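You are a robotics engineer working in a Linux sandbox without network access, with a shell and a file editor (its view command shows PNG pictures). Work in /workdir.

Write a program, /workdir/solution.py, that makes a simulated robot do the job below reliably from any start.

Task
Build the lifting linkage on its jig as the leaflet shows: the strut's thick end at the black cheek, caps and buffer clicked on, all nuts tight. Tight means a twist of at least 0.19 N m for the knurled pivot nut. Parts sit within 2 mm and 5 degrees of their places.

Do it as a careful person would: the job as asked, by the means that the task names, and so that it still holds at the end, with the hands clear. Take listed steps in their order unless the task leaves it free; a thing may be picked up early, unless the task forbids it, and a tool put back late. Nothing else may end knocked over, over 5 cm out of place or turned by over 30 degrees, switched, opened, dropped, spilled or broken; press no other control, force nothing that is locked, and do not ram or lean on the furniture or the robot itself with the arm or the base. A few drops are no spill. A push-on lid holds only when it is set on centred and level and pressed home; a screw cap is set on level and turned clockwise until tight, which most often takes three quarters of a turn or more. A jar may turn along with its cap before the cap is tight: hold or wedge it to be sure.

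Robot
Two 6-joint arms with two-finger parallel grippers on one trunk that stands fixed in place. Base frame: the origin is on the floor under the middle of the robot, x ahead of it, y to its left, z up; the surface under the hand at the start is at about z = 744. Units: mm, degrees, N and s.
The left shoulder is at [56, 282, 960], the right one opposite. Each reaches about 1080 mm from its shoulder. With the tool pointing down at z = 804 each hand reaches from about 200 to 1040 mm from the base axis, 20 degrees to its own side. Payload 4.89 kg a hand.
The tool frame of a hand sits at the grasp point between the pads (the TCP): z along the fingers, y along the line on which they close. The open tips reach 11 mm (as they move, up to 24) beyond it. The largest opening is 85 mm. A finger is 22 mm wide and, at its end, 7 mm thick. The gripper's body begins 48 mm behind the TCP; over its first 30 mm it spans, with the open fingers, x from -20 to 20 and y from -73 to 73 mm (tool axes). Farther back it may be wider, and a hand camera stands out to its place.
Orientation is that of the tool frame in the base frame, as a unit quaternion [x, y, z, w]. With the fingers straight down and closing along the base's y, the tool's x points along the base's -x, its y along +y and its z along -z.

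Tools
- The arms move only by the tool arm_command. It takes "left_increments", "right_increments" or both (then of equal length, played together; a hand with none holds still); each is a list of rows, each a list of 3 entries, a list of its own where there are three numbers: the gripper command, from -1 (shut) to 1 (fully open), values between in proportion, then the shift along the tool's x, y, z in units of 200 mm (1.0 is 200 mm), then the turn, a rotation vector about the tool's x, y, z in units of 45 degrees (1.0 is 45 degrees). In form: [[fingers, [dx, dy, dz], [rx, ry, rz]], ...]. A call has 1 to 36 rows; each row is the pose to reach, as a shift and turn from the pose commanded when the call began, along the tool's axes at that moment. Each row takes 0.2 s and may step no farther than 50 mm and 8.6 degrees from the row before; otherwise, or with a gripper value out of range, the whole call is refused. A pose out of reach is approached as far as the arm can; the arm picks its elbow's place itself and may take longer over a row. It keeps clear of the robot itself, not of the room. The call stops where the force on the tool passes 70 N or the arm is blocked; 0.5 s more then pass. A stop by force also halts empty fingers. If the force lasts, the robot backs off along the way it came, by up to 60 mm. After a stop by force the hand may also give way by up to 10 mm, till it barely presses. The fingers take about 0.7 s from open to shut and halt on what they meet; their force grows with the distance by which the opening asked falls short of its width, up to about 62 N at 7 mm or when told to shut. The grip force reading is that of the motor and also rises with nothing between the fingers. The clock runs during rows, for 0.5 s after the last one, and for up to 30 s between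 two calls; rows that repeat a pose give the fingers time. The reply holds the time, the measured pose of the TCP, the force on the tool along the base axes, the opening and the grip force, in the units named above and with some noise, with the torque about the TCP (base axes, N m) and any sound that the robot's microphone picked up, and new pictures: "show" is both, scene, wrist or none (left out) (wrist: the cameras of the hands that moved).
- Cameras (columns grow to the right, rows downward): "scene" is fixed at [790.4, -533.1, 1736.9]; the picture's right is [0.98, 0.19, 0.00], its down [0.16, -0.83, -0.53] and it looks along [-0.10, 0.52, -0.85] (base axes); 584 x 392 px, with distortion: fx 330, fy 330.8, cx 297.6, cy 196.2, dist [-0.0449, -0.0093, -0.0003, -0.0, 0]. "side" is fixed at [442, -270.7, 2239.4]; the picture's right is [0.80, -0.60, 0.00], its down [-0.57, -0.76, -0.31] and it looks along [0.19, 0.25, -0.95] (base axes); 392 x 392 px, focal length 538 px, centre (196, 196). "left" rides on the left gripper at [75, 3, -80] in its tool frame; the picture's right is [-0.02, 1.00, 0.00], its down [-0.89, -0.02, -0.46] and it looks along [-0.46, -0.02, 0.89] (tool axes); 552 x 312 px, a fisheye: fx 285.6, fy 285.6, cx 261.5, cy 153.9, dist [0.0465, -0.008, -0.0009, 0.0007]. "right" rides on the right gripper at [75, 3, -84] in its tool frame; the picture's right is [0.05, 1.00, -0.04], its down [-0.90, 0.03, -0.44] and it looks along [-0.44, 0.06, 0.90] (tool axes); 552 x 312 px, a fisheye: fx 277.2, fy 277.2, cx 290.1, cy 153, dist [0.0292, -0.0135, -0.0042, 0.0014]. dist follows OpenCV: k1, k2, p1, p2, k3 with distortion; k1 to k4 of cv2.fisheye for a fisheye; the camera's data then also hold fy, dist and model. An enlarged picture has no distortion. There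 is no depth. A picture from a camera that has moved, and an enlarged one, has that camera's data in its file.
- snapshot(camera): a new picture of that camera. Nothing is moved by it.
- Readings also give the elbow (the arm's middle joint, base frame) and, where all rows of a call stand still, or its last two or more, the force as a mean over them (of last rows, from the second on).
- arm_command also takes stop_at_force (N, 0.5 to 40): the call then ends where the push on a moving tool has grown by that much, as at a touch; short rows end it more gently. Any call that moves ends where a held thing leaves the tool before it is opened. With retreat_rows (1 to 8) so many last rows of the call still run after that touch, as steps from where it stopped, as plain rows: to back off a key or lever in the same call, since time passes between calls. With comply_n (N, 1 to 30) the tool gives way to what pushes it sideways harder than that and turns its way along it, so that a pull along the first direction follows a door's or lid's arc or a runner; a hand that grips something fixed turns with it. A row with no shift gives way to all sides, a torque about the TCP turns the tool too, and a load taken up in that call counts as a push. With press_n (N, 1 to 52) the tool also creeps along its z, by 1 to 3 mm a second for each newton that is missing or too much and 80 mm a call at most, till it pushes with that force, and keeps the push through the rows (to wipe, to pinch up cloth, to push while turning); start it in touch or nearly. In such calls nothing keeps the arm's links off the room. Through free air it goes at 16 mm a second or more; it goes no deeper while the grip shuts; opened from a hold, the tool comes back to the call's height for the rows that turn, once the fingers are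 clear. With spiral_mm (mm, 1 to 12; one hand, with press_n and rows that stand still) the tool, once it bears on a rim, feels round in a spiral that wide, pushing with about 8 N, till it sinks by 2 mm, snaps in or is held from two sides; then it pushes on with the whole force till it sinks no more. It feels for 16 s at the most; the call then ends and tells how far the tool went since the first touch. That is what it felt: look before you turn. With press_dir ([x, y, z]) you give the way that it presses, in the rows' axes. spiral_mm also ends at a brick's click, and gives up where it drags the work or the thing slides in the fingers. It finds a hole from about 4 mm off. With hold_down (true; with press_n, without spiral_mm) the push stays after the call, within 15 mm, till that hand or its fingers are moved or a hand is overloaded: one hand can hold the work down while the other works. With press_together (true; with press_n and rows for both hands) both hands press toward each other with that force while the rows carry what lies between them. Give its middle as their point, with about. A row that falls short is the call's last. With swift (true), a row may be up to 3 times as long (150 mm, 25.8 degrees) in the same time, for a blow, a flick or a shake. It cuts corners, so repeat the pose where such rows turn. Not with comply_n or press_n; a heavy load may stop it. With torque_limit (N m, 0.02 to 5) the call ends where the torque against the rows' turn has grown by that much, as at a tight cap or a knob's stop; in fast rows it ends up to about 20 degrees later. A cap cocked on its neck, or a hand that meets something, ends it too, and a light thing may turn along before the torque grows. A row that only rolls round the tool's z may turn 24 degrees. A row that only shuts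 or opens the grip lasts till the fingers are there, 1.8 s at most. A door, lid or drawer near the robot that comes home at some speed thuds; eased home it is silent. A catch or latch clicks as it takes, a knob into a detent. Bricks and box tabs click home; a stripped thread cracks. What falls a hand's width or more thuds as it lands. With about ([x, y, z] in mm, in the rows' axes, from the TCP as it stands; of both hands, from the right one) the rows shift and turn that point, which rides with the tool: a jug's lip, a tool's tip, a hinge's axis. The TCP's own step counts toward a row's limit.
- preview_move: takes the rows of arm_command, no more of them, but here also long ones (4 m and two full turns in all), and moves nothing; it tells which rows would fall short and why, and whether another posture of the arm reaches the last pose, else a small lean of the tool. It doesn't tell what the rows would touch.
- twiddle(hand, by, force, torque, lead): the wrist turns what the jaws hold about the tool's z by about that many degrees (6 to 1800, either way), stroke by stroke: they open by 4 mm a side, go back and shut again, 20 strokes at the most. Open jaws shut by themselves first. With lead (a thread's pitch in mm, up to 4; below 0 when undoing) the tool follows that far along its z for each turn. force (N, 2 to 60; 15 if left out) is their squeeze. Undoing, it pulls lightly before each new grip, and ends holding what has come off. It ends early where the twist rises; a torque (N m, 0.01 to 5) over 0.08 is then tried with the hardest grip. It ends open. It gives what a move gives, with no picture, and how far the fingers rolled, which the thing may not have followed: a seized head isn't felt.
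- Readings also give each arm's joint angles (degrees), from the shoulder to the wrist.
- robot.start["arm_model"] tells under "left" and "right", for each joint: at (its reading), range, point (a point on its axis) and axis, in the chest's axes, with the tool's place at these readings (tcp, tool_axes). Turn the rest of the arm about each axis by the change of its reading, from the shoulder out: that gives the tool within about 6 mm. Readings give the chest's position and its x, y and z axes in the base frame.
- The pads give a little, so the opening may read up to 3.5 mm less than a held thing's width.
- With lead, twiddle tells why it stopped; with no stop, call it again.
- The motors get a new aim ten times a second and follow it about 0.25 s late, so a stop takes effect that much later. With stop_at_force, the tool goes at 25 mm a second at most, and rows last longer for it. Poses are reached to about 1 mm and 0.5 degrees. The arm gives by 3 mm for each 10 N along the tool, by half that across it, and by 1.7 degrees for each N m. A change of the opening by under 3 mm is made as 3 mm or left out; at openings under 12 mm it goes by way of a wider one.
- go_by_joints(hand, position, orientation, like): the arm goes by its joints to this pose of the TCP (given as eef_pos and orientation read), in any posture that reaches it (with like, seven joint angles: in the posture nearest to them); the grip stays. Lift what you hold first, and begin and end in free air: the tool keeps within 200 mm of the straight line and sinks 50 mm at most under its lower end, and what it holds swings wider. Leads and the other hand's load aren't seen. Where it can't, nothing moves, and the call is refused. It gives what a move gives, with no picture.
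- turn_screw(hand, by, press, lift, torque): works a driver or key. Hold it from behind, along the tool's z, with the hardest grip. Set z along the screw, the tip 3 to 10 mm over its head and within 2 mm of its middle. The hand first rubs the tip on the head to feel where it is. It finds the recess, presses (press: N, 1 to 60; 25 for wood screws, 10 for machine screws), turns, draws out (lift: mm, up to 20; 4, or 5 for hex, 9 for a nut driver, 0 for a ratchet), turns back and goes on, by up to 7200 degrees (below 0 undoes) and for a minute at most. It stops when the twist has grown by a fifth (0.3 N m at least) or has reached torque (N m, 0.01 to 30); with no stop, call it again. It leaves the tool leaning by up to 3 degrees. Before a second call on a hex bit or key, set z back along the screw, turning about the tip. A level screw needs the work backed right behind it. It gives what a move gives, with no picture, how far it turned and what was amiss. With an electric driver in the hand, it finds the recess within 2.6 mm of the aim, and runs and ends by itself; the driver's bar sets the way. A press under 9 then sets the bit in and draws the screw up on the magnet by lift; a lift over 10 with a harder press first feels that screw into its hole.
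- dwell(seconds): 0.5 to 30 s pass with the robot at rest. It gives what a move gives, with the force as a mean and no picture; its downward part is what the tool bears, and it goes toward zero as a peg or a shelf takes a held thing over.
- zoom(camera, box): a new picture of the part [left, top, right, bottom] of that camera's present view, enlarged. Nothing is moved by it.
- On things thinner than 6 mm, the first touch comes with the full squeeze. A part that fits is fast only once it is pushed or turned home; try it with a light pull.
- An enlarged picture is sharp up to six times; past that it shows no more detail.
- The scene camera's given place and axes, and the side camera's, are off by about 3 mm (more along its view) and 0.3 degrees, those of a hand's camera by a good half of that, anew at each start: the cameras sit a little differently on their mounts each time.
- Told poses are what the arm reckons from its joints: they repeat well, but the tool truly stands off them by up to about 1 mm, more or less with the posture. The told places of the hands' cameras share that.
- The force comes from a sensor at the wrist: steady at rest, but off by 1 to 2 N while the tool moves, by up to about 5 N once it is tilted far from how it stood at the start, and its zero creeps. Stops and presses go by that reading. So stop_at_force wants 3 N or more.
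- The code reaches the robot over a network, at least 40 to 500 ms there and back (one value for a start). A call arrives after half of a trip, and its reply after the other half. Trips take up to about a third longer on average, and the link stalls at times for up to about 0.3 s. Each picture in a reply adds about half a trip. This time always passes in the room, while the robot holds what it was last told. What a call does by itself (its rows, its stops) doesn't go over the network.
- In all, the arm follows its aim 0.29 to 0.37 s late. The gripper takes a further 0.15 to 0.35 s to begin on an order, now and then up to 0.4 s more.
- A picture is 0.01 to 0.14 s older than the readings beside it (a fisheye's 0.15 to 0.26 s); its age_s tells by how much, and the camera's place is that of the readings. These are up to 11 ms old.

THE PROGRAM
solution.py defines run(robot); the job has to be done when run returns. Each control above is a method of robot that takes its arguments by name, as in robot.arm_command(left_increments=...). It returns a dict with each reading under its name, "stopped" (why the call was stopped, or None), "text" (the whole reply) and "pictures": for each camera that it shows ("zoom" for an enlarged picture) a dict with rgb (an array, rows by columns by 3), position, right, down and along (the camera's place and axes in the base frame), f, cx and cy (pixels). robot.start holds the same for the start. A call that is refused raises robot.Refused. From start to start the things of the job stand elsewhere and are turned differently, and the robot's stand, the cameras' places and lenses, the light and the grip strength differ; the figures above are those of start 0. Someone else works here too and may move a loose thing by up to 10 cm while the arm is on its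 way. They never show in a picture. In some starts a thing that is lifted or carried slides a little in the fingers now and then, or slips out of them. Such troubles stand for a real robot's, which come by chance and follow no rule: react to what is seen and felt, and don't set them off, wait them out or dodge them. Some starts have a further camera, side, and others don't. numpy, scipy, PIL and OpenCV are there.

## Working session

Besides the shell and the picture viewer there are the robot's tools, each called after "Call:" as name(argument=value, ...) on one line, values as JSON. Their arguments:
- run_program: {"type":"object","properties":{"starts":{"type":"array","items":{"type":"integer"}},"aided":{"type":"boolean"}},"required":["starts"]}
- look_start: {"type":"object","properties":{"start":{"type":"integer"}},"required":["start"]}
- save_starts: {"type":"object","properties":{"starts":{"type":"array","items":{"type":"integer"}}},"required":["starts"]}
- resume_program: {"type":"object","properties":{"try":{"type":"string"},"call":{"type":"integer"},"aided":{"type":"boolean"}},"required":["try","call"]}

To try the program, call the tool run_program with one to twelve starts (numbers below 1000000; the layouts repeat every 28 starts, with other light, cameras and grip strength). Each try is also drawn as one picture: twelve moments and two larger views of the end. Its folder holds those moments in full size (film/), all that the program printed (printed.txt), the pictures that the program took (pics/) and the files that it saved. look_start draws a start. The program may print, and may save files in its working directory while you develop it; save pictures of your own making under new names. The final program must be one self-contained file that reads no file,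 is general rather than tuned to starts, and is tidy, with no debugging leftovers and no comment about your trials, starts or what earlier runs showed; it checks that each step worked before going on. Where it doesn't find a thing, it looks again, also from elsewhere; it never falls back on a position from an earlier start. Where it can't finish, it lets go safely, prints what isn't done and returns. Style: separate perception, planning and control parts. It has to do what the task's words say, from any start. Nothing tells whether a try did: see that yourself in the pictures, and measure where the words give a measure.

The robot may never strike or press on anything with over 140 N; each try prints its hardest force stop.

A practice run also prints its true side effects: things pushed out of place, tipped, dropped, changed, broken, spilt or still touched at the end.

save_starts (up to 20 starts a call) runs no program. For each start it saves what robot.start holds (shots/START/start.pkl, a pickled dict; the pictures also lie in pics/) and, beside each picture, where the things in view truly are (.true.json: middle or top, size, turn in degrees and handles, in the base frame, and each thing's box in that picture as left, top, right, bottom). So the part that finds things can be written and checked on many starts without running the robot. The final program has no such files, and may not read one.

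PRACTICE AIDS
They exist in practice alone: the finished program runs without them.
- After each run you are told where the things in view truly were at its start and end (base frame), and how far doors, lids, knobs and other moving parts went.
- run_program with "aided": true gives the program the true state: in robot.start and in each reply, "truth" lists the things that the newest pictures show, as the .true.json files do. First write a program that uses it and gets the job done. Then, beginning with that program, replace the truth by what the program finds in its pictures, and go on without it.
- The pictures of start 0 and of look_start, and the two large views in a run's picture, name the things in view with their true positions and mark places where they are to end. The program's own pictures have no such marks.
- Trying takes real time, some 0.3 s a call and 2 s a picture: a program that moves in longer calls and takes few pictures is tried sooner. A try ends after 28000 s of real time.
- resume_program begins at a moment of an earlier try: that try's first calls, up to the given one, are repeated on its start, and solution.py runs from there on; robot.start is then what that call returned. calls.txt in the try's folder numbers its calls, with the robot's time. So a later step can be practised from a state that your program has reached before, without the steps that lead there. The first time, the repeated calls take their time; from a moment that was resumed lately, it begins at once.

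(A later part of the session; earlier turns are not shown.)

```bash
cd /workdir && cat dev/build.py && cat dev/dbg.py && cat dev/drop.py && cat tools/sum.py && python3 dev/build.py dbg drop && python3 -c "import ast;ast.parse(open('solution.py').read())"
```

```text
import sys, glob
src='\n\n'.join(open(f).read().strip('\n')+'\n' for f in sorted(glob.glob('/workdir/dev/src/*.py')))
open('/workdir/dev/sol.py','w').write(src)
for d in sys.argv[1:]: src+='\n\n'+open(f'/workdir/dev/{d}.py').read()
open('/workdir/solution.py','w').write(src)
import pickle, time, sys, traceback
np.set_printoptions(suppress=True, precision=2, linewidth=200)
cv2.setNumThreads(1)
LOG=open('log.txt','a'); PICS=[]; NCALL=[0]; SPENT={}
def log(*a): print(*a,file=LOG,flush=True)
class Spy:
    def __init__(s,r): s._r=r; s.start=r.start; s.Refused=r.Refused
    def __getattr__(s,n):
        f=getattr(s._r,n)
        def g(**k):
            t0=time.time(); r=f(**k); NCALL[0]+=1; dt=time.time()-t0; SPENT[n]=SPENT.get(n,0)+dt
            if n in ('zoom','snapshot'): return r
            h=k.get('hand') or ('left' if 'left_increments' in k else 'right')
            extra=[l for l in r['text'].split('\n') if not l.startswith(('left','right','chest','time'))]
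            log('  #%d'%NCALL[0],n[:3],h[0],'rows',len(k.get(h+'_increments',[])),{a:(np.round(np.array(b,float),2).tolist()) for a,b in k.items() if 'incr' not in a and a!='hand'} or '','t',r.get('time'),'r%.0f'%dt,'p',r.get(h+'_eef_pos'),'F',r.get(h+'_contact_force'),'M',r.get(h+'_wrist_torque'),'o',r.get(h+'_opening'),r.get(h+'_gripper_force'),' | '.join(extra)[:330])
            return r
        return g
_vi=View.__init__
def _init(s,picture,camera,opening):
    _vi(s,picture,camera,opening); s.n=NCALL[0]
    PICS.append(dict(n=s.n,picture={k:v for k,v in picture.items() if k!='rgb'},told=camera.told_mount,mount=camera.mount,opening=opening,cam=id(camera)))
View.__init__=_init
def savepics(): pickle.dump(PICS,open('pics.pkl','wb')); pickle.dump(FITS,open('fits.pkl','wb'))
FITS=[]; DEPTH=[0]
def _wrapfit(name):
    f=getattr(Matcher,name)
    def g(s,*a,**k):
        DEPTH[0]+=1; r=f(s,*a,**k); DEPTH[0]-=1
        fr=sys._getframe(1)
        while fr.f_code.co_name.startswith('<'): fr=fr.f_back
        who=fr.f_code.co_name
        if DEPTH[0]==0 and who not in ('fit','find_jig','calibrate','fitted'):
            A=k.get('axes',np.eye(3))
            FITS.append(dict(who=who,views=[v.n for v,_,_ in s.shown],edges=[np.float32(e) for _,e,_ in s.shown],guess=s.guess,pose=r.pose))
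            log('   F%d'%(len(FITS)-1),who,'sup %.2f n %d'%(r.support,r.seen),(place_of(r.pose)-place_of(s.guess))@A,turn_of(r.pose@inv(s.guess))@A)
        return r
    setattr(Matcher,name,g)
_wrapfit('refine'); _wrapfit('search')
_ti=Trouble.__init__
def _tinit(s,*a,**k): _ti(s,*a,**k); log('TROUBLE',type(s).__name__,a[:1])
Trouble.__init__=_tinit
class _P(pickle.Pickler):
    def persistent_id(s,o):
        if isinstance(o,Spy): return ('robot',)
        if isinstance(o,Kind): return ('kind',o.name)
        if isinstance(o,type) and globals().get(o.__name__) is o and o.__module__==Job.__module__: return ('cls',o.__name__)
class _U(pickle.Unpickler):
    def persistent_load(s,i): return s.robot if i[0]=='robot' else globals()[i[1]] if i[0]=='cls' else [k for k in KINDS if k.name==i[1]][0]
_jb=Job.build; _ALL=leaflet()
def _build(s,seat):
    log('SEAT',[str(x) for x in _ALL].index(str(seat)),seat,'call',NCALL[0],'cpu %.0f'%time.process_time(),{k:round(v) for k,v in SPENT.items()},'t=',max(h.reply['time'] for h in s.hands.values()))
    try:
        with open('state%02d.pkl'%([str(x) for x in _ALL].index(str(seat))),'wb') as f:
            import gzip
            with gzip.GzipFile(fileobj=f,mode='wb',compresslevel=1) as z: _P(z).dump(s)
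    except Exception as e: log('nosave',e)
    savepics(); return _jb(s,seat)
Job.build=_build
_fp=Fitter.pick
def _pick(s,leg):
    part=leg.part
    a=part.pose@leg.taken_as@leg.grasp.tool
    log(' LEG',leg.side,part.kind.name,'last' if leg.is_last else 'stop','cost %.1f w %.0f'%(leg.cost,leg.grasp.width),place_of(part.pose).round(),lean_and_yaw(a).round(),'->',place_of(leg.goal).round(1),lean_and_yaw(leg.goal@leg.grasp.tool).round())
    return _fp(s,leg)
Fitter.pick=_pick
_fg=Fitter.gap
def _gap(s,g): r=_fg(s,g); log('   gap %.2f'%r); return r
Fitter.gap=_gap
_idf=identify
def identify(views,kind,guess,screens):
    r=_idf(views,kind,guess,screens); m=Matcher(views,kind.edges,r.pose,screens+kind.solids.at(r.pose))
    FITS.append(dict(who='identify',views=[v.n for v,_,_ in m.shown],all=[v.n for v in views],edges=[np.float32(e) for _,e,_ in m.shown],guess=guess,pose=r.pose,kind=kind.name,screens=screens.prisms))
    log('   F%d identify'%(len(FITS)-1),[v.n for v in views]); return r
_sus=Scene.suspects
def _suspects(s,survey,kind):
    import gzip
    with gzip.open('scene%03d.pkl'%NCALL[0],'wb',compresslevel=1) as z: _P(z).dump((s,kind,[v.n for v in survey.views],survey.corner,survey.size,[v.camera.white for v in survey.views]))
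    r=_sus(s,survey,kind); log('   SUSPECTS',NCALL[0],[place_of(p).round().tolist() for p in r[:4]]); return r
Scene.suspects=_suspects
def restore(robot,path,call):
    import gzip
    u=_U(gzip.open(path)); u.robot=robot; job=u.load()
    for h in job.hands.values(): h.reply=robot.start
    NCALL[0]=call
    return job
go=run
def run(robot):
    t=time.time()
    try: go(Spy(robot))
    except Exception: log(traceback.format_exc())
    finally: savepics(); log('END real %.0f cpu %.0f mem %d'%(time.time()-t,time.process_time(),__import__('resource').getrusage(0).ru_maxrss/1024))
import random, os
_rng=random.Random(os.getcwd()); DROP=[None]; DROPPED=set()
P_DROP={'eye cap':1,'buffer':1,'flanged bush':.75,'knurled pivot nut':.75}
_ins=Fitter.insert
def _insert(s,leg,seat):
    if str(seat) not in DROPPED:
        DROPPED.add(str(seat))
        if _rng.random()<P_DROP.get(seat.kind.name,.5): DROP[0]=_rng.uniform(.25,1.05)
    return _ins(s,leg,seat)
Fitter.insert=_insert
_pl=Hand.play
def _play(s,poses,origin=None,**o):
    if DROP[0] is None: return _pl(s,poses,origin,**o)
    k=min(len(poses),max(3,int(DROP[0]*len(poses)))); DROP[0]=None
    steps=[inv(s.pose)@p for p in poses[:k]]
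    rows=[[-1. if i<k-2 else min(1.,2*(s.opening+12)/FULL_OPENING-1),(place_of(t)/200).tolist(),(turn_of(t)/45).tolist()] for i,t in enumerate(steps)]
    s.reply=s.robot.arm_command(**{s.side+'_increments':rows}); log('INJECT drop at',place_of(s.pose))
    s.asked_opening=s.opening
    return 'dropped on purpose'
Hand.play=_play
def _screw(s,goal): pass
Fitter.screw=_screw
_ls=Fitter.looks_seated
Fitter.looks_seated=lambda s,p: p.kind is NUT or _ls(s,p)
_b4=Job.build
def _b5(s,seat):
    try: _b4(s,seat)
    except Trouble as e:
        log('GIVEUP',seat)
        if seat.kind not in (CAP,BUFFER,NUT): raise
Job.build=_b5

_ov=Job.overview; NOV=[0]
def _overview(s,*a):
    NOV[0]+=1
    if NOV[0]>3: raise Trouble('no more overviews: is found')
    return _ov(s,*a)
Job.overview=_overview
import sys,re,glob
for run in sys.argv[1:]:
  for d in sorted(glob.glob('/workdir/runs/'+run+('' if 'start' in run else '_*')),key=lambda d:int(d.split('start')[1])):
    out=[]; cur=-1; still=None
    for l in open(d+'/log.txt'):
        l=l.rstrip()
        if l.startswith('SEAT'): cur=int(l.split()[1])
        elif l.startswith('TROUBLE') and 'no way to its' not in l: out.append('%d:'%cur+('DROP' if 'purpose' in l else 'SLIP' if 'left the tool' in l else 'moved' if 'not where' in l else 'nofind' if 'is found' in l else 'T'+l[17:90]))
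        elif 'INSPECT' in l: out.append('%d:I%s %s'%(cur,lastF,l[l.index('sup')+4:].replace(' True','')))
        elif 'KNOCKED' in l: out.append(l.strip())
        elif ' identify ' in l: lastF=l.split()[0]
        elif l.startswith('GIVEUP'): out.append('%d:GIVEUP'%cur)
        elif l.startswith('END'): out.append(l)
        elif l.startswith(' LEG'):
            c=float(re.search(r'cost ([\d.]+)',l)[1])
            if ' stop ' in l: out.append('%d:stop(%s,%.0f)'%(cur,l.split()[2],c))
            elif c>12: out.append('%d:cost%.0f'%(cur,c))
        elif 'pushed' in l: out.append('%d:'%cur+re.sub(' +',' ',l.strip()))
        elif 'nutplan' in l and ('False' in l or 'None' in l): out.append(l.strip())
        elif re.search('thud|crack|slid |overload|70 N|blocked|slip',l): out.append('%d:%s %s'%(cur,l.split()[0],re.sub(r'.* o [-\d.]+ [-\d.]+ ','',l)[:110]))
        elif 'check_hold' in l and l.startswith('   F'):
            s=float(l.split()[3])
            if still is None: still=s
            else:
                if s>still+0.08: out.append('%d:slid %s %.2f>%.2f %s'%(cur,l.split()[0],s,still,re.sub(' +',' ',l[l.index('['):])))
                still=None
        elif re.match(r'\S*(Error|Exception)',l): out.append(l[:150])
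    print(d.split('/')[-1],'; '.join(o for i,o in enumerate(out) if not(i and o==out[i-1])).replace(' tilt ',' t').replace(' n ',' n').replace(' z ',' z'))
```

```bash
cd /workdir && cat dev/src/10_geometry.py dev/src/30_perception.py dev/src/35_survey.py
```

```text
"""Builds the lifting linkage on its jig, in the order that the leaflet shows.

Perception fits edge models of the parts to pictures from the hands' cameras.
Planning picks a hand, a grasp and, where needed, a place to set a part down in between.
Control moves the hands and does the guarded contacts. The job ties these together.
Units are mm, degrees and N; a pose is a 4 x 4 matrix.
"""
from contextlib import suppress
from dataclasses import dataclass
from functools import cached_property
from itertools import cycle, product
from operator import itemgetter

import cv2
import numpy as np
from numpy.linalg import inv, norm
from scipy import ndimage
from scipy.optimize import least_squares
from scipy.sparse.csgraph import dijkstra
from scipy.spatial.transform import Rotation

# ======================================================================================
# Geometry
# ======================================================================================

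UP = np.array([0.0, 0.0, 1.0])


def shift(x=0.0, y=0.0, z=0.0):
    pose = np.eye(4)
    pose[:3, 3] = x, y, z
    return pose


def turn(x=0.0, y=0.0, z=0.0):
    """The pose of a rotation vector."""
    pose = np.eye(4)
    pose[:3, :3] = cv2.Rodrigues(np.radians([x, y, z], dtype=float))[0]
    return pose


def place_of(pose):
    return pose[:3, 3]


def turn_of(pose):
    return Rotation.from_matrix(pose[:3, :3]).as_rotvec(degrees=True)


def heading(pose):
    return np.degrees(np.arctan2(pose[1, 0], pose[0, 0]))


def angle_between(a, b):
    return np.degrees(np.arctan2(norm(np.cross(a, b)), a @ b))


def tilt_of(pose):
    return angle_between(pose[:3, 2], UP)


def swing(a, b):
    """The shortest rotation vector that takes direction a to direction b."""
    axis = np.cross(a, b)
    return axis / max(norm(axis), 1e-12) * angle_between(a, b)


def moved(pose, by=(0, 0, 0), turned=(0, 0, 0)):
    """The pose turned about its own origin and shifted, both along the outer frame's axes."""
    result = turn(*turned) @ pose
    result[:3, 3] = place_of(pose) + by
    return result


def raised(pose, height):
    return shift(z=height) @ pose


def midway(first, second):
    return moved(first, (place_of(second) - place_of(first)) / 2, turn_of(second @ inv(first)) / 2)


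def carry(pose, points):
    return np.asarray(points, float) @ pose[:3, :3].T + place_of(pose)


def lattice(*axes):
    return np.stack(np.meshgrid(*axes, indexing="ij"), -1).reshape(-1, len(axes)).astype(float)


class Solids:
    """A union of prisms with rounded corners, each given as (pose, half sizes, corner radius)."""

    def __init__(self, prisms=()):
        self.prisms = list(prisms)

    def __add__(self, other):
        return Solids(self.prisms + other.prisms)

    def at(self, pose):
        return Solids((pose @ own, half, corner) for own, half, corner in self.prisms)

    def near(self, point, reach):
        return Solids(p for p in self.prisms if norm(place_of(p[0]) - point) < reach + norm(p[1]))

    @cached_property
    def _arrays(self):
        return [np.array(column, np.float32) for column in zip(*self.prisms)]

    def distance(self, points):
        """The signed distance of each point from the union."""
        if not self.prisms:
            return np.full(len(points), 1e3)
        poses, half, corner = self._arrays
        local = (np.float32(points) - poses[:, None, :3, 3]) @ poses[:, :3, :3]
        x, y, z = np.moveaxis(np.abs(local) - half[:, None], -1, 0)
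        corner = corner[:, None]
        return self._outside(self._outside(x + corner, y + corner) - corner, z).min(0)

    @staticmethod
    def _outside(a, b):
        return np.sqrt(np.maximum(a, 0) ** 2 + np.maximum(b, 0) ** 2) + np.maximum(a, b).clip(None, 0)

    def skin(self, spacing=7.0):
        """Points along the upright faces of the prisms."""
        points = []
        for pose, half, corner in self.prisms:
            grid = lattice(*[np.linspace(-h, h, 2 * int(h / spacing) + 3) for h in half[:2]],
                           np.linspace(-half[2], half[2], int(2 * half[2] / spacing) + 2))
            grid = grid[np.isclose(abs(grid[:, :2]), half[:2]).any(1)]
            core = grid[:, :2].clip(corner - half[:2], half[:2] - corner)
            outward = grid[:, :2] - core
            grid[:, :2] = core + corner * outward / (norm(outward, axis=1, keepdims=True) + 1e-9)
            points.append(carry(pose, grid))
        return np.vstack(points)

    def hide(self, points, eye):
        """Which points cannot be seen from the eye."""
        length = norm(eye - points, axis=1)
        rays = (eye - points) / length[:, None]
        gone = np.full(len(points), 0.8)
        hidden = np.zeros(len(points), bool)
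        while (todo := np.flatnonzero(~hidden & (gone < length))).size:
            gap = self.distance(points[todo] + rays[todo] * gone[todo, None])
            hidden[todo] = gap < -0.25
            gone[todo] += np.maximum(gap, 0.8 + 0.03 * gone[todo].clip(None, 80))
        return hidden


def box(xs, ys, zs, corner=0.0):
    low, high = np.sort(np.array([xs, ys, zs], float)).T
    return Solids([(shift(*(low + high) / 2), (high - low) / 2, corner)])


def post(radius, zs, at=(0, 0)):
    return box(*[(middle - radius, middle + radius) for middle in at], zs, radius)


def union(solids):
    return sum(solids, Solids())


# An edge sample is a row: point (3), tangent (3) and, where the edge is a cylinder's outline,
# the signed radius by which it stands off that point on the cylinder's axis.

def ring(radius, z, at=(0, 0)):
    angles = np.linspace(0, 2 * np.pi, int(20 + 2 * radius), endpoint=False)
    cos, sin, zero = np.cos(angles), np.sin(angles), 0 * angles
    return np.c_[at[0] + radius * cos, at[1] + radius * sin, z + zero, -sin, cos, zero, zero]


def line(start, end, spacing=2.5, radius=0.0):
    span = np.subtract(end, start, dtype=float)
    count = max(3, int(norm(span) / spacing))
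    points = start + np.outer((np.arange(count) + 0.5) / count, span)
    return np.c_[points, np.tile(np.r_[span / norm(span), radius], (count, 1))]


def outline(radius, start, end, spacing=1.5):
    return np.vstack([line(start, end, spacing, sign * radius) for sign in (-1, 1)])


def frame(half_x, half_y, z, at=(0, 0), corner=1.0):
    x, y = half_x - corner, half_y - corner
    sides = [line((-x, s * half_y, z), (x, s * half_y, z)) for s in (-1, 1)]
    sides += [line((s * half_x, -y, z), (s * half_x, y, z)) for s in (-1, 1)]
    return edges_at(shift(*at), np.vstack(sides))


def edges_at(pose, edges):
    return np.c_[carry(pose, edges[:, :3]), edges[:, 3:6] @ pose[:3, :3].T, edges[:, 6]]
# ======================================================================================
# Perception
# ======================================================================================

def sample(image, pixels):
    """Interpolated values at pixel places of shape (..., 2); zero outside the image."""
    flat = np.float32(pixels).reshape(-1, 2)
    padded = np.resize(flat, (len(flat) // 512 + 1, 512, 2))
    values = cv2.remap(image, padded, None, cv2.INTER_LINEAR)
    return values.reshape(-1, *image.shape[2:])[:len(flat)].reshape(pixels.shape[:-1] + image.shape[2:])


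def gradients(image):
    smooth = cv2.GaussianBlur(np.float32(image), (0, 0), 0.9)
    return cv2.Sobel(smooth, -1, 1, 0) / 8, cv2.Sobel(smooth, -1, 0, 1) / 8


def doubled(normals):
    """Unit vectors at twice the angle, so that opposite directions count alike."""
    x, y = normals[..., 0], normals[..., 1]
    return np.stack([x * x - y * y, 2 * x * y], -1)


def thin_edges(gx, gy, faint):
    """The ridges of a colour gradient as doubled directions, of a length from 0 (faint) to 1."""
    tensor = np.dstack([(gx * gx - gy * gy).mean(2), (2 * gx * gy).mean(2)])
    size, angle = cv2.cartToPolar(tensor[..., 0], tensor[..., 1])
    across = np.dstack([np.cos(angle / 2), np.sin(angle / 2)])
    here = np.float32(np.dstack(np.indices(size.shape)[::-1]))
    beside = [cv2.remap(size, here + s * across, None, cv2.INTER_LINEAR) for s in (-1, 1)]
    return np.float32(tensor * ((size >= np.maximum(*beside)) / (size + faint ** 2))[..., None])


def widened(edges, width):
    wide = cv2.GaussianBlur(edges, (0, 0), width) * np.float32(np.sqrt(2 * np.pi) * width)
    return wide / np.maximum(norm(wide, axis=2, keepdims=True), 1)


class View:
    """An enlarged picture from a hand's camera, with what is known of that hand."""

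    def __init__(self, picture, camera, opening):
        self.camera = camera
        self.rgb = picture["rgb"]
        self.focal = picture["f"]
        self.middle = np.array([picture["cx"], picture["cy"]]) - 0.5
        self.tool = camera.told_pose(picture) @ inv(camera.told_mount)
        self.fingers = finger_solids(opening).at(self.tool)

    @property
    def pose(self):
        return self.tool @ self.camera.mount

    @cached_property
    def gradients(self):
        return gradients(self.rgb)

    @cached_property
    def faint(self):
        """The gradient below which an edge is lost in the grain."""
        return max(2.0, 4 * float(np.median(np.sqrt((self.gradients[0][::4, ::4] ** 2).mean(2)))))

    @cached_property
    def edges(self):
        return thin_edges(*self.gradients, self.faint)

    @cached_property
    def uncovered(self):
        """1 where the picture shows the room and 0 where it shows the hand itself."""
        mask = np.ones(self.rgb.shape[:2], np.uint8)
        for pose, half, _ in self.fingers.prisms:
            corners = carry(pose, lattice(*[np.linspace(-h - 2, h + 2, 5) for h in half]))
            corners = corners[carry(inv(self.pose), corners)[:, 2] > 5]
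            cv2.fillConvexPoly(mask, cv2.convexHull(np.int32(self.project(corners))), 0)
        return np.float32(cv2.erode(mask, np.ones((7, 7)), borderValue=0))

    def project(self, points, pose=None):
        pose = self.pose if pose is None else pose
        local = (points - place_of(pose)) @ pose[:3, :3]
        return local[..., :2] / np.maximum(local[..., 2:], 1) * self.focal + self.middle

    def contains(self, points):
        pixels = self.project(points)
        return ((pixels > 4) & (pixels < np.array(self.rgb.shape[1::-1]) - 5)).all(-1)

    def colours(self, points):
        """The colours, as shares of white, at those of the points that the hand leaves in view."""
        pixels = self.project(points)
        return (sample(self.rgb, pixels) / self.camera.white)[sample(self.uncovered, pixels) > 0.9]

    def tinted(self, name):
        """1 where the picture has the hue of this colour, and else 0."""
        def tint(rgb):
            return (rgb - rgb.mean(-1, keepdims=True)) / (rgb.mean(-1, keepdims=True) + 0.04)

        seen, wanted = tint(cv2.blur(self.rgb, (3, 3)) / self.camera.white), tint(np.array(COLOURS[name][0]))
        along = seen @ wanted / norm(wanted)
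        return np.float32((along > 0.55 * norm(wanted)) & (along > 0.9 * norm(seen, axis=2)))

    def pixels_per_mm(self, point):
        return self.focal / carry(inv(self.pose), point)[2]

    def edge_points(self, edges):
        """Where these edge samples lie as seen from here; outlines depend on the viewpoint."""
        aside = np.cross(edges[:, 3:6], edges[:, :3] - place_of(self.pose))
        return edges[:, :3] + edges[:, 6:] * aside / norm(aside, axis=1, keepdims=True)

    def edge_normals(self, points, tangents):
        along = self.project(points + 0.1 * tangents) - self.project(points)
        return along[:, ::-1] * (-1, 1) / (norm(along, axis=1, keepdims=True) + 1e-12)

    def nearest_edges(self, pixels, normals, slack):
        """The way along each normal to the nearest clear edge, and a weight from 0 to 1 for it."""
        steps = np.arange(-int(2.5 * slack) - 2, int(2.5 * slack) + 3.0)
        path = pixels[:, None] + steps[:, None] * normals[:, None]
        gx, gy = (sample(image, path) for image in self.gradients)
        nx, ny = normals.T[..., None, None]
        strength = np.sqrt(((gx * nx + gy * ny) ** 2 - (gx * ny - gy * nx) ** 2).mean(2).clip(0))
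        before, here, after = strength[:, :-2], strength[:, 1:-1], strength[:, 2:]
        peak = (here >= before) & (here > after)
        ways = steps[1:-1] + peak * (before - after) / np.minimum(before - 2 * here + after, -1e-6) / 2
        weights = peak * here ** 2 / (here ** 2 + self.faint ** 2) * np.exp(-(ways / slack) ** 2 / 2)
        best = np.arange(len(ways)), weights.argmax(1)
        return ways[best], weights[best]


class HandCamera:
    """A hand's camera: where it sits on the tool, and how it renders white."""

    def __init__(self, picture, tool):
        self.lens = picture
        self.told_mount = inv(tool) @ self.told_pose(picture)
        self.mount = self.told_mount
        self.white = np.full(3, 230.0)

    @staticmethod
    def told_pose(picture):
        axes = np.column_stack([picture[name] for name in ("right", "down", "along")])
        return shift(*picture["position"]) @ turn(*turn_of(axes))

    def box_around(self, points):
        """The part of the fisheye's picture that holds these points of the tool frame."""
        local = carry(inv(self.mount), points)
        aside = norm(local[:, :2], axis=1, keepdims=True) + 1e-9
        angle = np.arctan2(aside, local[:, 2:])
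        bent = angle * (1 + self.lens["dist"][0] * angle ** 2)
        middle = np.array([self.lens["cx"], self.lens["cy"]])
        size = np.array(self.lens["rgb"].shape[1::-1])
        limits = np.maximum(middle - 190, 0), np.minimum(middle + 190, size)
        pixels = np.clip(middle + self.lens["f"] * bent * local[:, :2] / aside, *limits)
        half = np.clip(np.ptp(pixels, axis=0) / 2 + 12, 50, size / 2)
        centre = np.clip((pixels.min(0) + pixels.max(0)) / 2, half, size - half)
        return [int(value) for value in (*(centre - half), *(centre + half))]


@dataclass
class Fit:
    pose: np.ndarray
    support: float = 0.0            # share of the edges in view that the pictures bear out
    seen: int = 0                   # number of edge samples in view


def best_first(fits):
    return sorted(fits, key=lambda fit: -fit.support)


class Matcher:
    """Fits an edge model to views. What is hidden is settled at the pose first guessed."""

    def __init__(self, views, edges, guess, screens):
        self.guess = guess
        self.shown = []
        for view in views:
            points = view.edge_points(edges_at(guess, edges))
            clear = view.contains(points)
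            clear[clear] = ~(screens + view.fingers).hide(points[clear], place_of(view.pose))
            if clear.sum() >= 12:
                self.shown.append((view, edges[clear], view.pixels_per_mm(points[clear].mean(0))))

    def scan(self, shifts, turns=np.zeros((1, 3)), blur=0.7):
        """How well the model matches for each turn and each shift of the guess."""
        scores = np.zeros((len(turns), len(shifts)))
        for view, edges, scale in self.shown:
            wide = widened(view.edges, max(1.0, blur * scale))
            for score, turned in zip(scores, turns):
                some = edges_at(moved(self.guess, turned=turned), edges[::1 + len(edges) // 200])
                points = view.edge_points(some)
                wanted = doubled(view.edge_normals(points, some[:, 3:6]))
                score += (sample(wide, view.project(points + shifts[:, None])) * wanted).sum(2).clip(0).mean(1)
        return scores

    def refine(self, start, freedom, slacks=(1.2, 0.8, 0.5, 0.35, 0.25, 0.25), axes=np.eye(3)):
        """Draws the model on to the nearest edges, which are sought ever more narrowly.

        Freedom gives the spread that is expected along and about the three axes.
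        """
        def posed(change):
            return moved(start, axes @ change[:3], axes @ change[3:])

        if not self.shown:
            return Fit(start)
        change, firmness = np.zeros(6), 1 / np.maximum(freedom, 1e-4) ** 2
        for slack in slacks:
            matrix, pull, weights = np.diag(firmness), -firmness * change, []
            poses = [posed(change + step) for step in np.vstack([np.zeros(6), 0.01 * np.eye(6)])]
            for view, edges, scale in self.shown:
                edges = edges_at(poses[0], edges)
                points = view.edge_points(edges)
                normals = view.edge_normals(points, edges[:, 3:6])
                pixels = np.array([view.project(carry(p @ inv(poses[0]), points)) for p in poses])
                slopes = ((pixels[1:] - pixels[0]) * normals).sum(2) / 0.01
                spread = max(1.0, slack * scale)
                ways, weight = view.nearest_edges(pixels[0], normals, spread)
                matrix += (slopes * weight) @ slopes.T / (2 * spread) ** 2
                pull += (slopes * weight) @ ways / (2 * spread) ** 2
                weights.extend(weight)
            change = change + np.linalg.solve(matrix, pull)
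        return Fit(posed(change), float(np.mean(weights)), len(weights))

    def search(self, shifts, freedom, axes=np.eye(3), turns=np.zeros((1, 3))):
        """The best fit that grows from the most promising shifts and turns, given along the axes."""
        shifts, turns = shifts @ axes.T, turns @ axes.T
        scores, fits = self.scan(shifts, turns), []
        for _ in range(3):
            row, column = np.unravel_index(scores.argmax(), scores.shape)
            fits.append(self.refine(moved(self.guess, shifts[column], turns[row]), freedom, axes=axes))
            scores[row, norm(shifts - shifts[column], axis=1) < 1.5] = -1
        return max(fits, key=lambda fit: fit.support)


def identify(views, kind, guess, screens):
    """The best fit of a part that lies near this guess, whichever way it has fallen."""
    step, spin = (1.5, 0) if kind.is_round else (2.5, 4)

    def fitted(pose):
        for slacks in (step * np.array([1.2, 1, 0.8, 0.6, 0.5]), (0.7, 0.5, 0.35, 0.25, 0.25)):
            matcher = Matcher(views, kind.edges, pose, screens + kind.solids.at(pose))
            fit = matcher.refine(pose, (4, 4, 4, 15, 15, spin), slacks, pose[:3, :3])
            pose = fit.pose
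        return fit

    def merit(fit):
        return fit.support * fit.seen / (fit.seen + 40)

    shifts, starts = step * level_shifts(4, range(-6, 7, 2)), []
    for tumble in kind.tumbles:
        pose = guess @ tumble
        scores = Matcher(views, kind.edges, pose, kind.solids.at(pose)).scan(shifts, blur=0.6 * step)[0]
        starts.append(Fit(moved(pose, shifts[scores.argmax()]), scores.max()))
    best = max((fitted(start.pose) for start in best_first(starts)[:8]), key=merit)
    for jolt in np.random.default_rng(0).normal(size=(10 if best.support > 0.3 else 0, 5)):
        wobble = turn(*jolt[3:] * 8 * np.minimum(1, 30 / np.ptp(kind.edges[:, 1::-1], axis=0)))
        best = max(best, fitted(best.pose @ shift(*kind.middle) @ wobble @ shift(*jolt[:3] - kind.middle)),
                   key=merit)
    return best


def colours_agree(views, kind, pose):
    for name, points in kind.colours:
        seen = np.vstack([view.colours(carry(pose, points)) for view in views])
        if not len(seen):
            return False
        colour, (wanted, least, most) = np.median(seen, axis=0), COLOURS[name]
        lit = np.multiply(wanted, np.clip(colour @ wanted / norm(wanted) ** 2, least, most))
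        if norm(colour - lit) > 0.04 + 0.07 * norm(lit) + 0.2 * np.ptp(lit):
            return False
    return True


def balance_white(camera, views, jig):
    """Takes the paper of the jig's labels as white."""
    labels = lattice(np.r_[-90:-33:2, 34:91:2], np.r_[-78:-65:2], [0])
    seen = np.vstack([view.colours(carry(jig, labels)) for view in views])
    camera.white = camera.white * np.percentile(seen, 75, axis=0)


def level_shifts(reach, heights=(0,)):
    steps = np.arange(-reach, reach + 0.1)
    return lattice(steps, steps, heights)


def calibrate(camera, views, jig, felt_height=None):
    """Corrects the camera's place on its hand from views of the jig; returns the jig's pose."""
    sightings = []
    for view in views:
        matcher = Matcher([view], JIG_MARKS, jig, JIG_GUIDES.at(jig))
        fit = matcher.search(level_shifts(10, (-4, 0, 4)), (5, 5, 5, 0.5, 0.5, 0.5))
        if fit.support > 0.45:
            marks = matcher.shown[0][1][::3, :3]
            sightings.append((view, marks, view.project(carry(fit.pose, marks)), matcher.shown[0][2]))
    if len(sightings) < 3:
        return None

    def unpack(x):
        return (camera.told_mount @ shift(*x[:3]) @ turn(*x[3:6]),
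                moved(jig, x[6:9], (0, 0, x[9])))

    def misses(x):
        mount, pose = unpack(x)
        errors = [((view.project(carry(pose, marks), view.tool @ mount) - pixels)
                   / (0.1 * scale * np.sqrt(len(marks)))).ravel()
                  for view, marks, pixels, scale in sightings]
        if felt_height is not None:
            errors.append([(pose[2, 3] - felt_height) / 0.1])
        return np.concatenate(errors + [x[:3] / 3, x[3:6] / 0.3])

    camera.mount, pose = unpack(least_squares(misses, np.zeros(10)).x)
    return pose
class Survey:
    """Views from high up, laid over each other as maps of the bench with 1 mm cells."""

    def __init__(self, views, corner=(300, -820), size=(840, 1640)):
        self.views, self.corner, self.size = views, np.array(corner, float), size
        self._edge_maps = {}

    def _flattened(self, view, image, height):
        """An image from this view as a map of the plane at this height, and where that map is valid."""
        cells = lattice((0, 100), (0, 100)) + place_of(view.pose)[:2] - self.corner
        pixels = view.project(np.c_[cells + self.corner, np.full(4, height)])
        warp = cv2.getPerspectiveTransform(np.float32(pixels), np.float32(cells))
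        return [cv2.warpPerspective(layer, warp, self.size) for layer in (image, view.uncovered)]

    def edge_map(self, height):
        """The edges on which the views agree if they lie at this height."""
        height = round(height)
        if height not in self._edge_maps:
            total = np.zeros((*self.size[::-1], 2), np.float32)
            count = np.zeros(self.size[::-1], np.float32)
            for view in self.views:
                image, valid = self._flattened(view, view.rgb, height)
                x, y, width, depth = cv2.boundingRect(np.uint8(valid > 0.5))
                part = np.s_[y:y + depth + 1, x:x + width + 1]
                total[part] += thin_edges(*gradients(image[part]), view.faint) * valid[part][..., None]
                count += valid
            self._edge_maps[height] = np.float16(total / np.maximum(count, 1)[..., None])
        return np.float32(self._edge_maps[height])

    def matches(self, edges, height, headings, cell, number):
        """The best places (x, y, heading) for a flat outline at this height, searched cell by cell."""
        found = widened(self.edge_map(height), max(1.2, 0.8 * cell))[::cell, ::cell]
        rows, columns = found.shape[:2]
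        edges = edges[np.linspace(0, len(edges) - 1, min(len(edges), 110)).astype(int)]
        rim = int(norm(edges[:, :2], axis=1).max() / cell) + 2
        layers = [np.pad(found[..., k], rim) for k in range(2)]
        best, best_heading = np.zeros((2, rows, columns), np.float32)
        for angle in headings:
            turned = edges_at(turn(z=angle), edges)
            score = np.zeros_like(best)
            for (x, y), (a, b) in zip(np.int32(np.rint(turned[:, :2] / cell)) + rim,
                                      -doubled(turned[:, 3:5])):
                first, second = (layer[y:y + rows, x:x + columns] for layer in layers)
                score += cv2.addWeighted(first, a, second, b, 0)
            best_heading[score > best] = angle
            best = np.maximum(best, score)
        peaks = np.argwhere((best == ndimage.maximum_filter(best, 7)) & (best > 0.15 * len(edges)))
        peaks = sorted(map(tuple, peaks), key=lambda peak: -best[peak])[:number]
        return [(*(self.corner + cell * np.array(peak[::-1])), best_heading[peak]) for peak in peaks]

    def find_jig(self, heights):
        edges = np.vstack([JIG_MARKS, JIG_RIM])
        fits = []
        for height in heights:
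            for x, y, angle in self.matches(edges, height, np.arange(0, 180, 2.0), 5, 2):
                for way_round in (0, 180):
                    guess = shift(x, y, height) @ turn(z=angle + way_round)
                    fits.append(Matcher(self.views, edges, guess, Solids())
                                .refine(guess, (9, 9, 15, 0, 0, 3), (5, 4, 3, 3, 2, 2, 2)))
        best = max(fits, key=lambda fit: fit.support, default=None)
        return best.pose if best and best.support > 0.3 else None

    def fit(self, kind, guess, tilt=1.5):
        freedom = (4, 4, 2, 0, 0, 0) if kind.is_round else (4, 4, 3, tilt, tilt, 3)
        matcher = Matcher(self.views, kind.edges, guess, kind.solids.at(guess))
        return matcher.refine(guess, freedom, (3, 2, 1.5, 1.2, 1.2))

    def find(self, kind, heights, tilt=1.5):
        """Fits of this kind of part lying about level with its frame at these heights, the best first."""
        flat = kind.edges[(abs(kind.edges[:, 2] - kind.face) < 3.5) & (abs(kind.edges[:, 5]) < 0.5)].copy()
        flat[:, :3] += flat[:, 6:] * np.cross(flat[:, 3:6], UP)
        cell = 1 if kind.is_round else 3
        headings = [0] if kind.is_round else np.arange(0, 360 if kind is STRUT else 180, 200 / kind.radius)
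        fits = []
        for height in heights:
            for x, y, angle in self.matches(flat, height + kind.face, headings, cell, 12 + 8 * kind.count):
                for way_round in (0, 180) if len(kind.symmetries) == 1 else (0,):
                    guess = shift(x, y, height) @ turn(z=angle + way_round)
                    if colours_agree(self.views, kind, guess):
                        fits.append(self.fit(kind, guess, tilt))
        return best_first(fits)

    def find_by_hue(self, kind, heights):
        """Poses at which the views agree on a patch of this kind's colour, the clearest first."""
        masks = [view.tinted(kind.colours[0][0]) for view in self.views]
        best, best_height = np.zeros((2, *self.size[::-1]), np.float32)
        for height in heights:
            total, count = 0.0, 0.5
            for view, mask in zip(self.views, masks):
                patches, valid = self._flattened(view, mask, height + kind.middle[2])
                total, count = total + patches * valid, count + valid
            score = cv2.GaussianBlur((total / count) ** 3, (0, 0), 0.7 * kind.radius)
            best_height[score > best] = height
            best = np.maximum(best, score)
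        peaks = np.argwhere((best == ndimage.maximum_filter(best, 15)) & (best > 0.03))
        fits = [Fit(shift(*self.corner + (x, y), best_height[y, x]), best[y, x]) for y, x in peaks]
        return best_first(fits)

    def bare_bench(self, height, things):
        """A map of where the bench is bare. Its colour is the commonest one around the things."""
        total, count = 0.0, 1e-6
        for view in self.views:
            image, valid = self._flattened(view, view.rgb, height)
            weight = inland(valid > 0.9).clip(0, 60)[..., None]
            total, count = total + image / np.float32(view.camera.white) * weight, count + weight
        shades = np.log(np.float32(cv2.medianBlur(np.uint8(np.clip(200 * total / count, 1, 255)), 7)))
        shades -= np.median(shades[self.covered_by(things, 40)], axis=0)
        light = shades.mean(2)
        alike = (norm(shades - light[..., None], axis=2) < 0.1) & (abs(light) < 0.4)
        patches = cv2.connectedComponents(np.uint8(opened(alike, 2)))[1]
        return ~opened(patches != np.bincount(patches[patches > 0]).argmax(), 3)

    def covered_by(self, points, margin):
        """A map of the convex patch that holds these points, with a margin."""
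        patch = np.zeros(self.size[::-1], np.uint8)
        hull = cv2.convexHull(np.int32(points[:, :2] - self.corner))
        cv2.fillConvexPoly(patch, hull, 1)
        return cv2.polylines(patch, [hull], True, 1, 2 * margin + 1) > 0


def inland(mask):
    """How far each cell lies within the mask."""
    return cv2.distanceTransform(np.uint8(mask), cv2.DIST_L2, 3)


def opened(mask, radius):
    """The mask without what is too narrow for a disc of this radius."""
    disc = cv2.getStructuringElement(cv2.MORPH_ELLIPSE, (2 * radius + 1,) * 2)
    return cv2.morphologyEx(np.uint8(mask), cv2.MORPH_OPEN, disc) > 0
```

```bash
cd /workdir && python3 dev/build.py dbg && df -h . | tail -1 && du -sh runs && free -m
```

```text
/dev/vda        252G  5.3G   76G   7% /
3.8G	runs
               total        used        free      shared  buff/cache   available
Mem:            3984         373        3376          13         480        3611
Swap:              0           0           0
```

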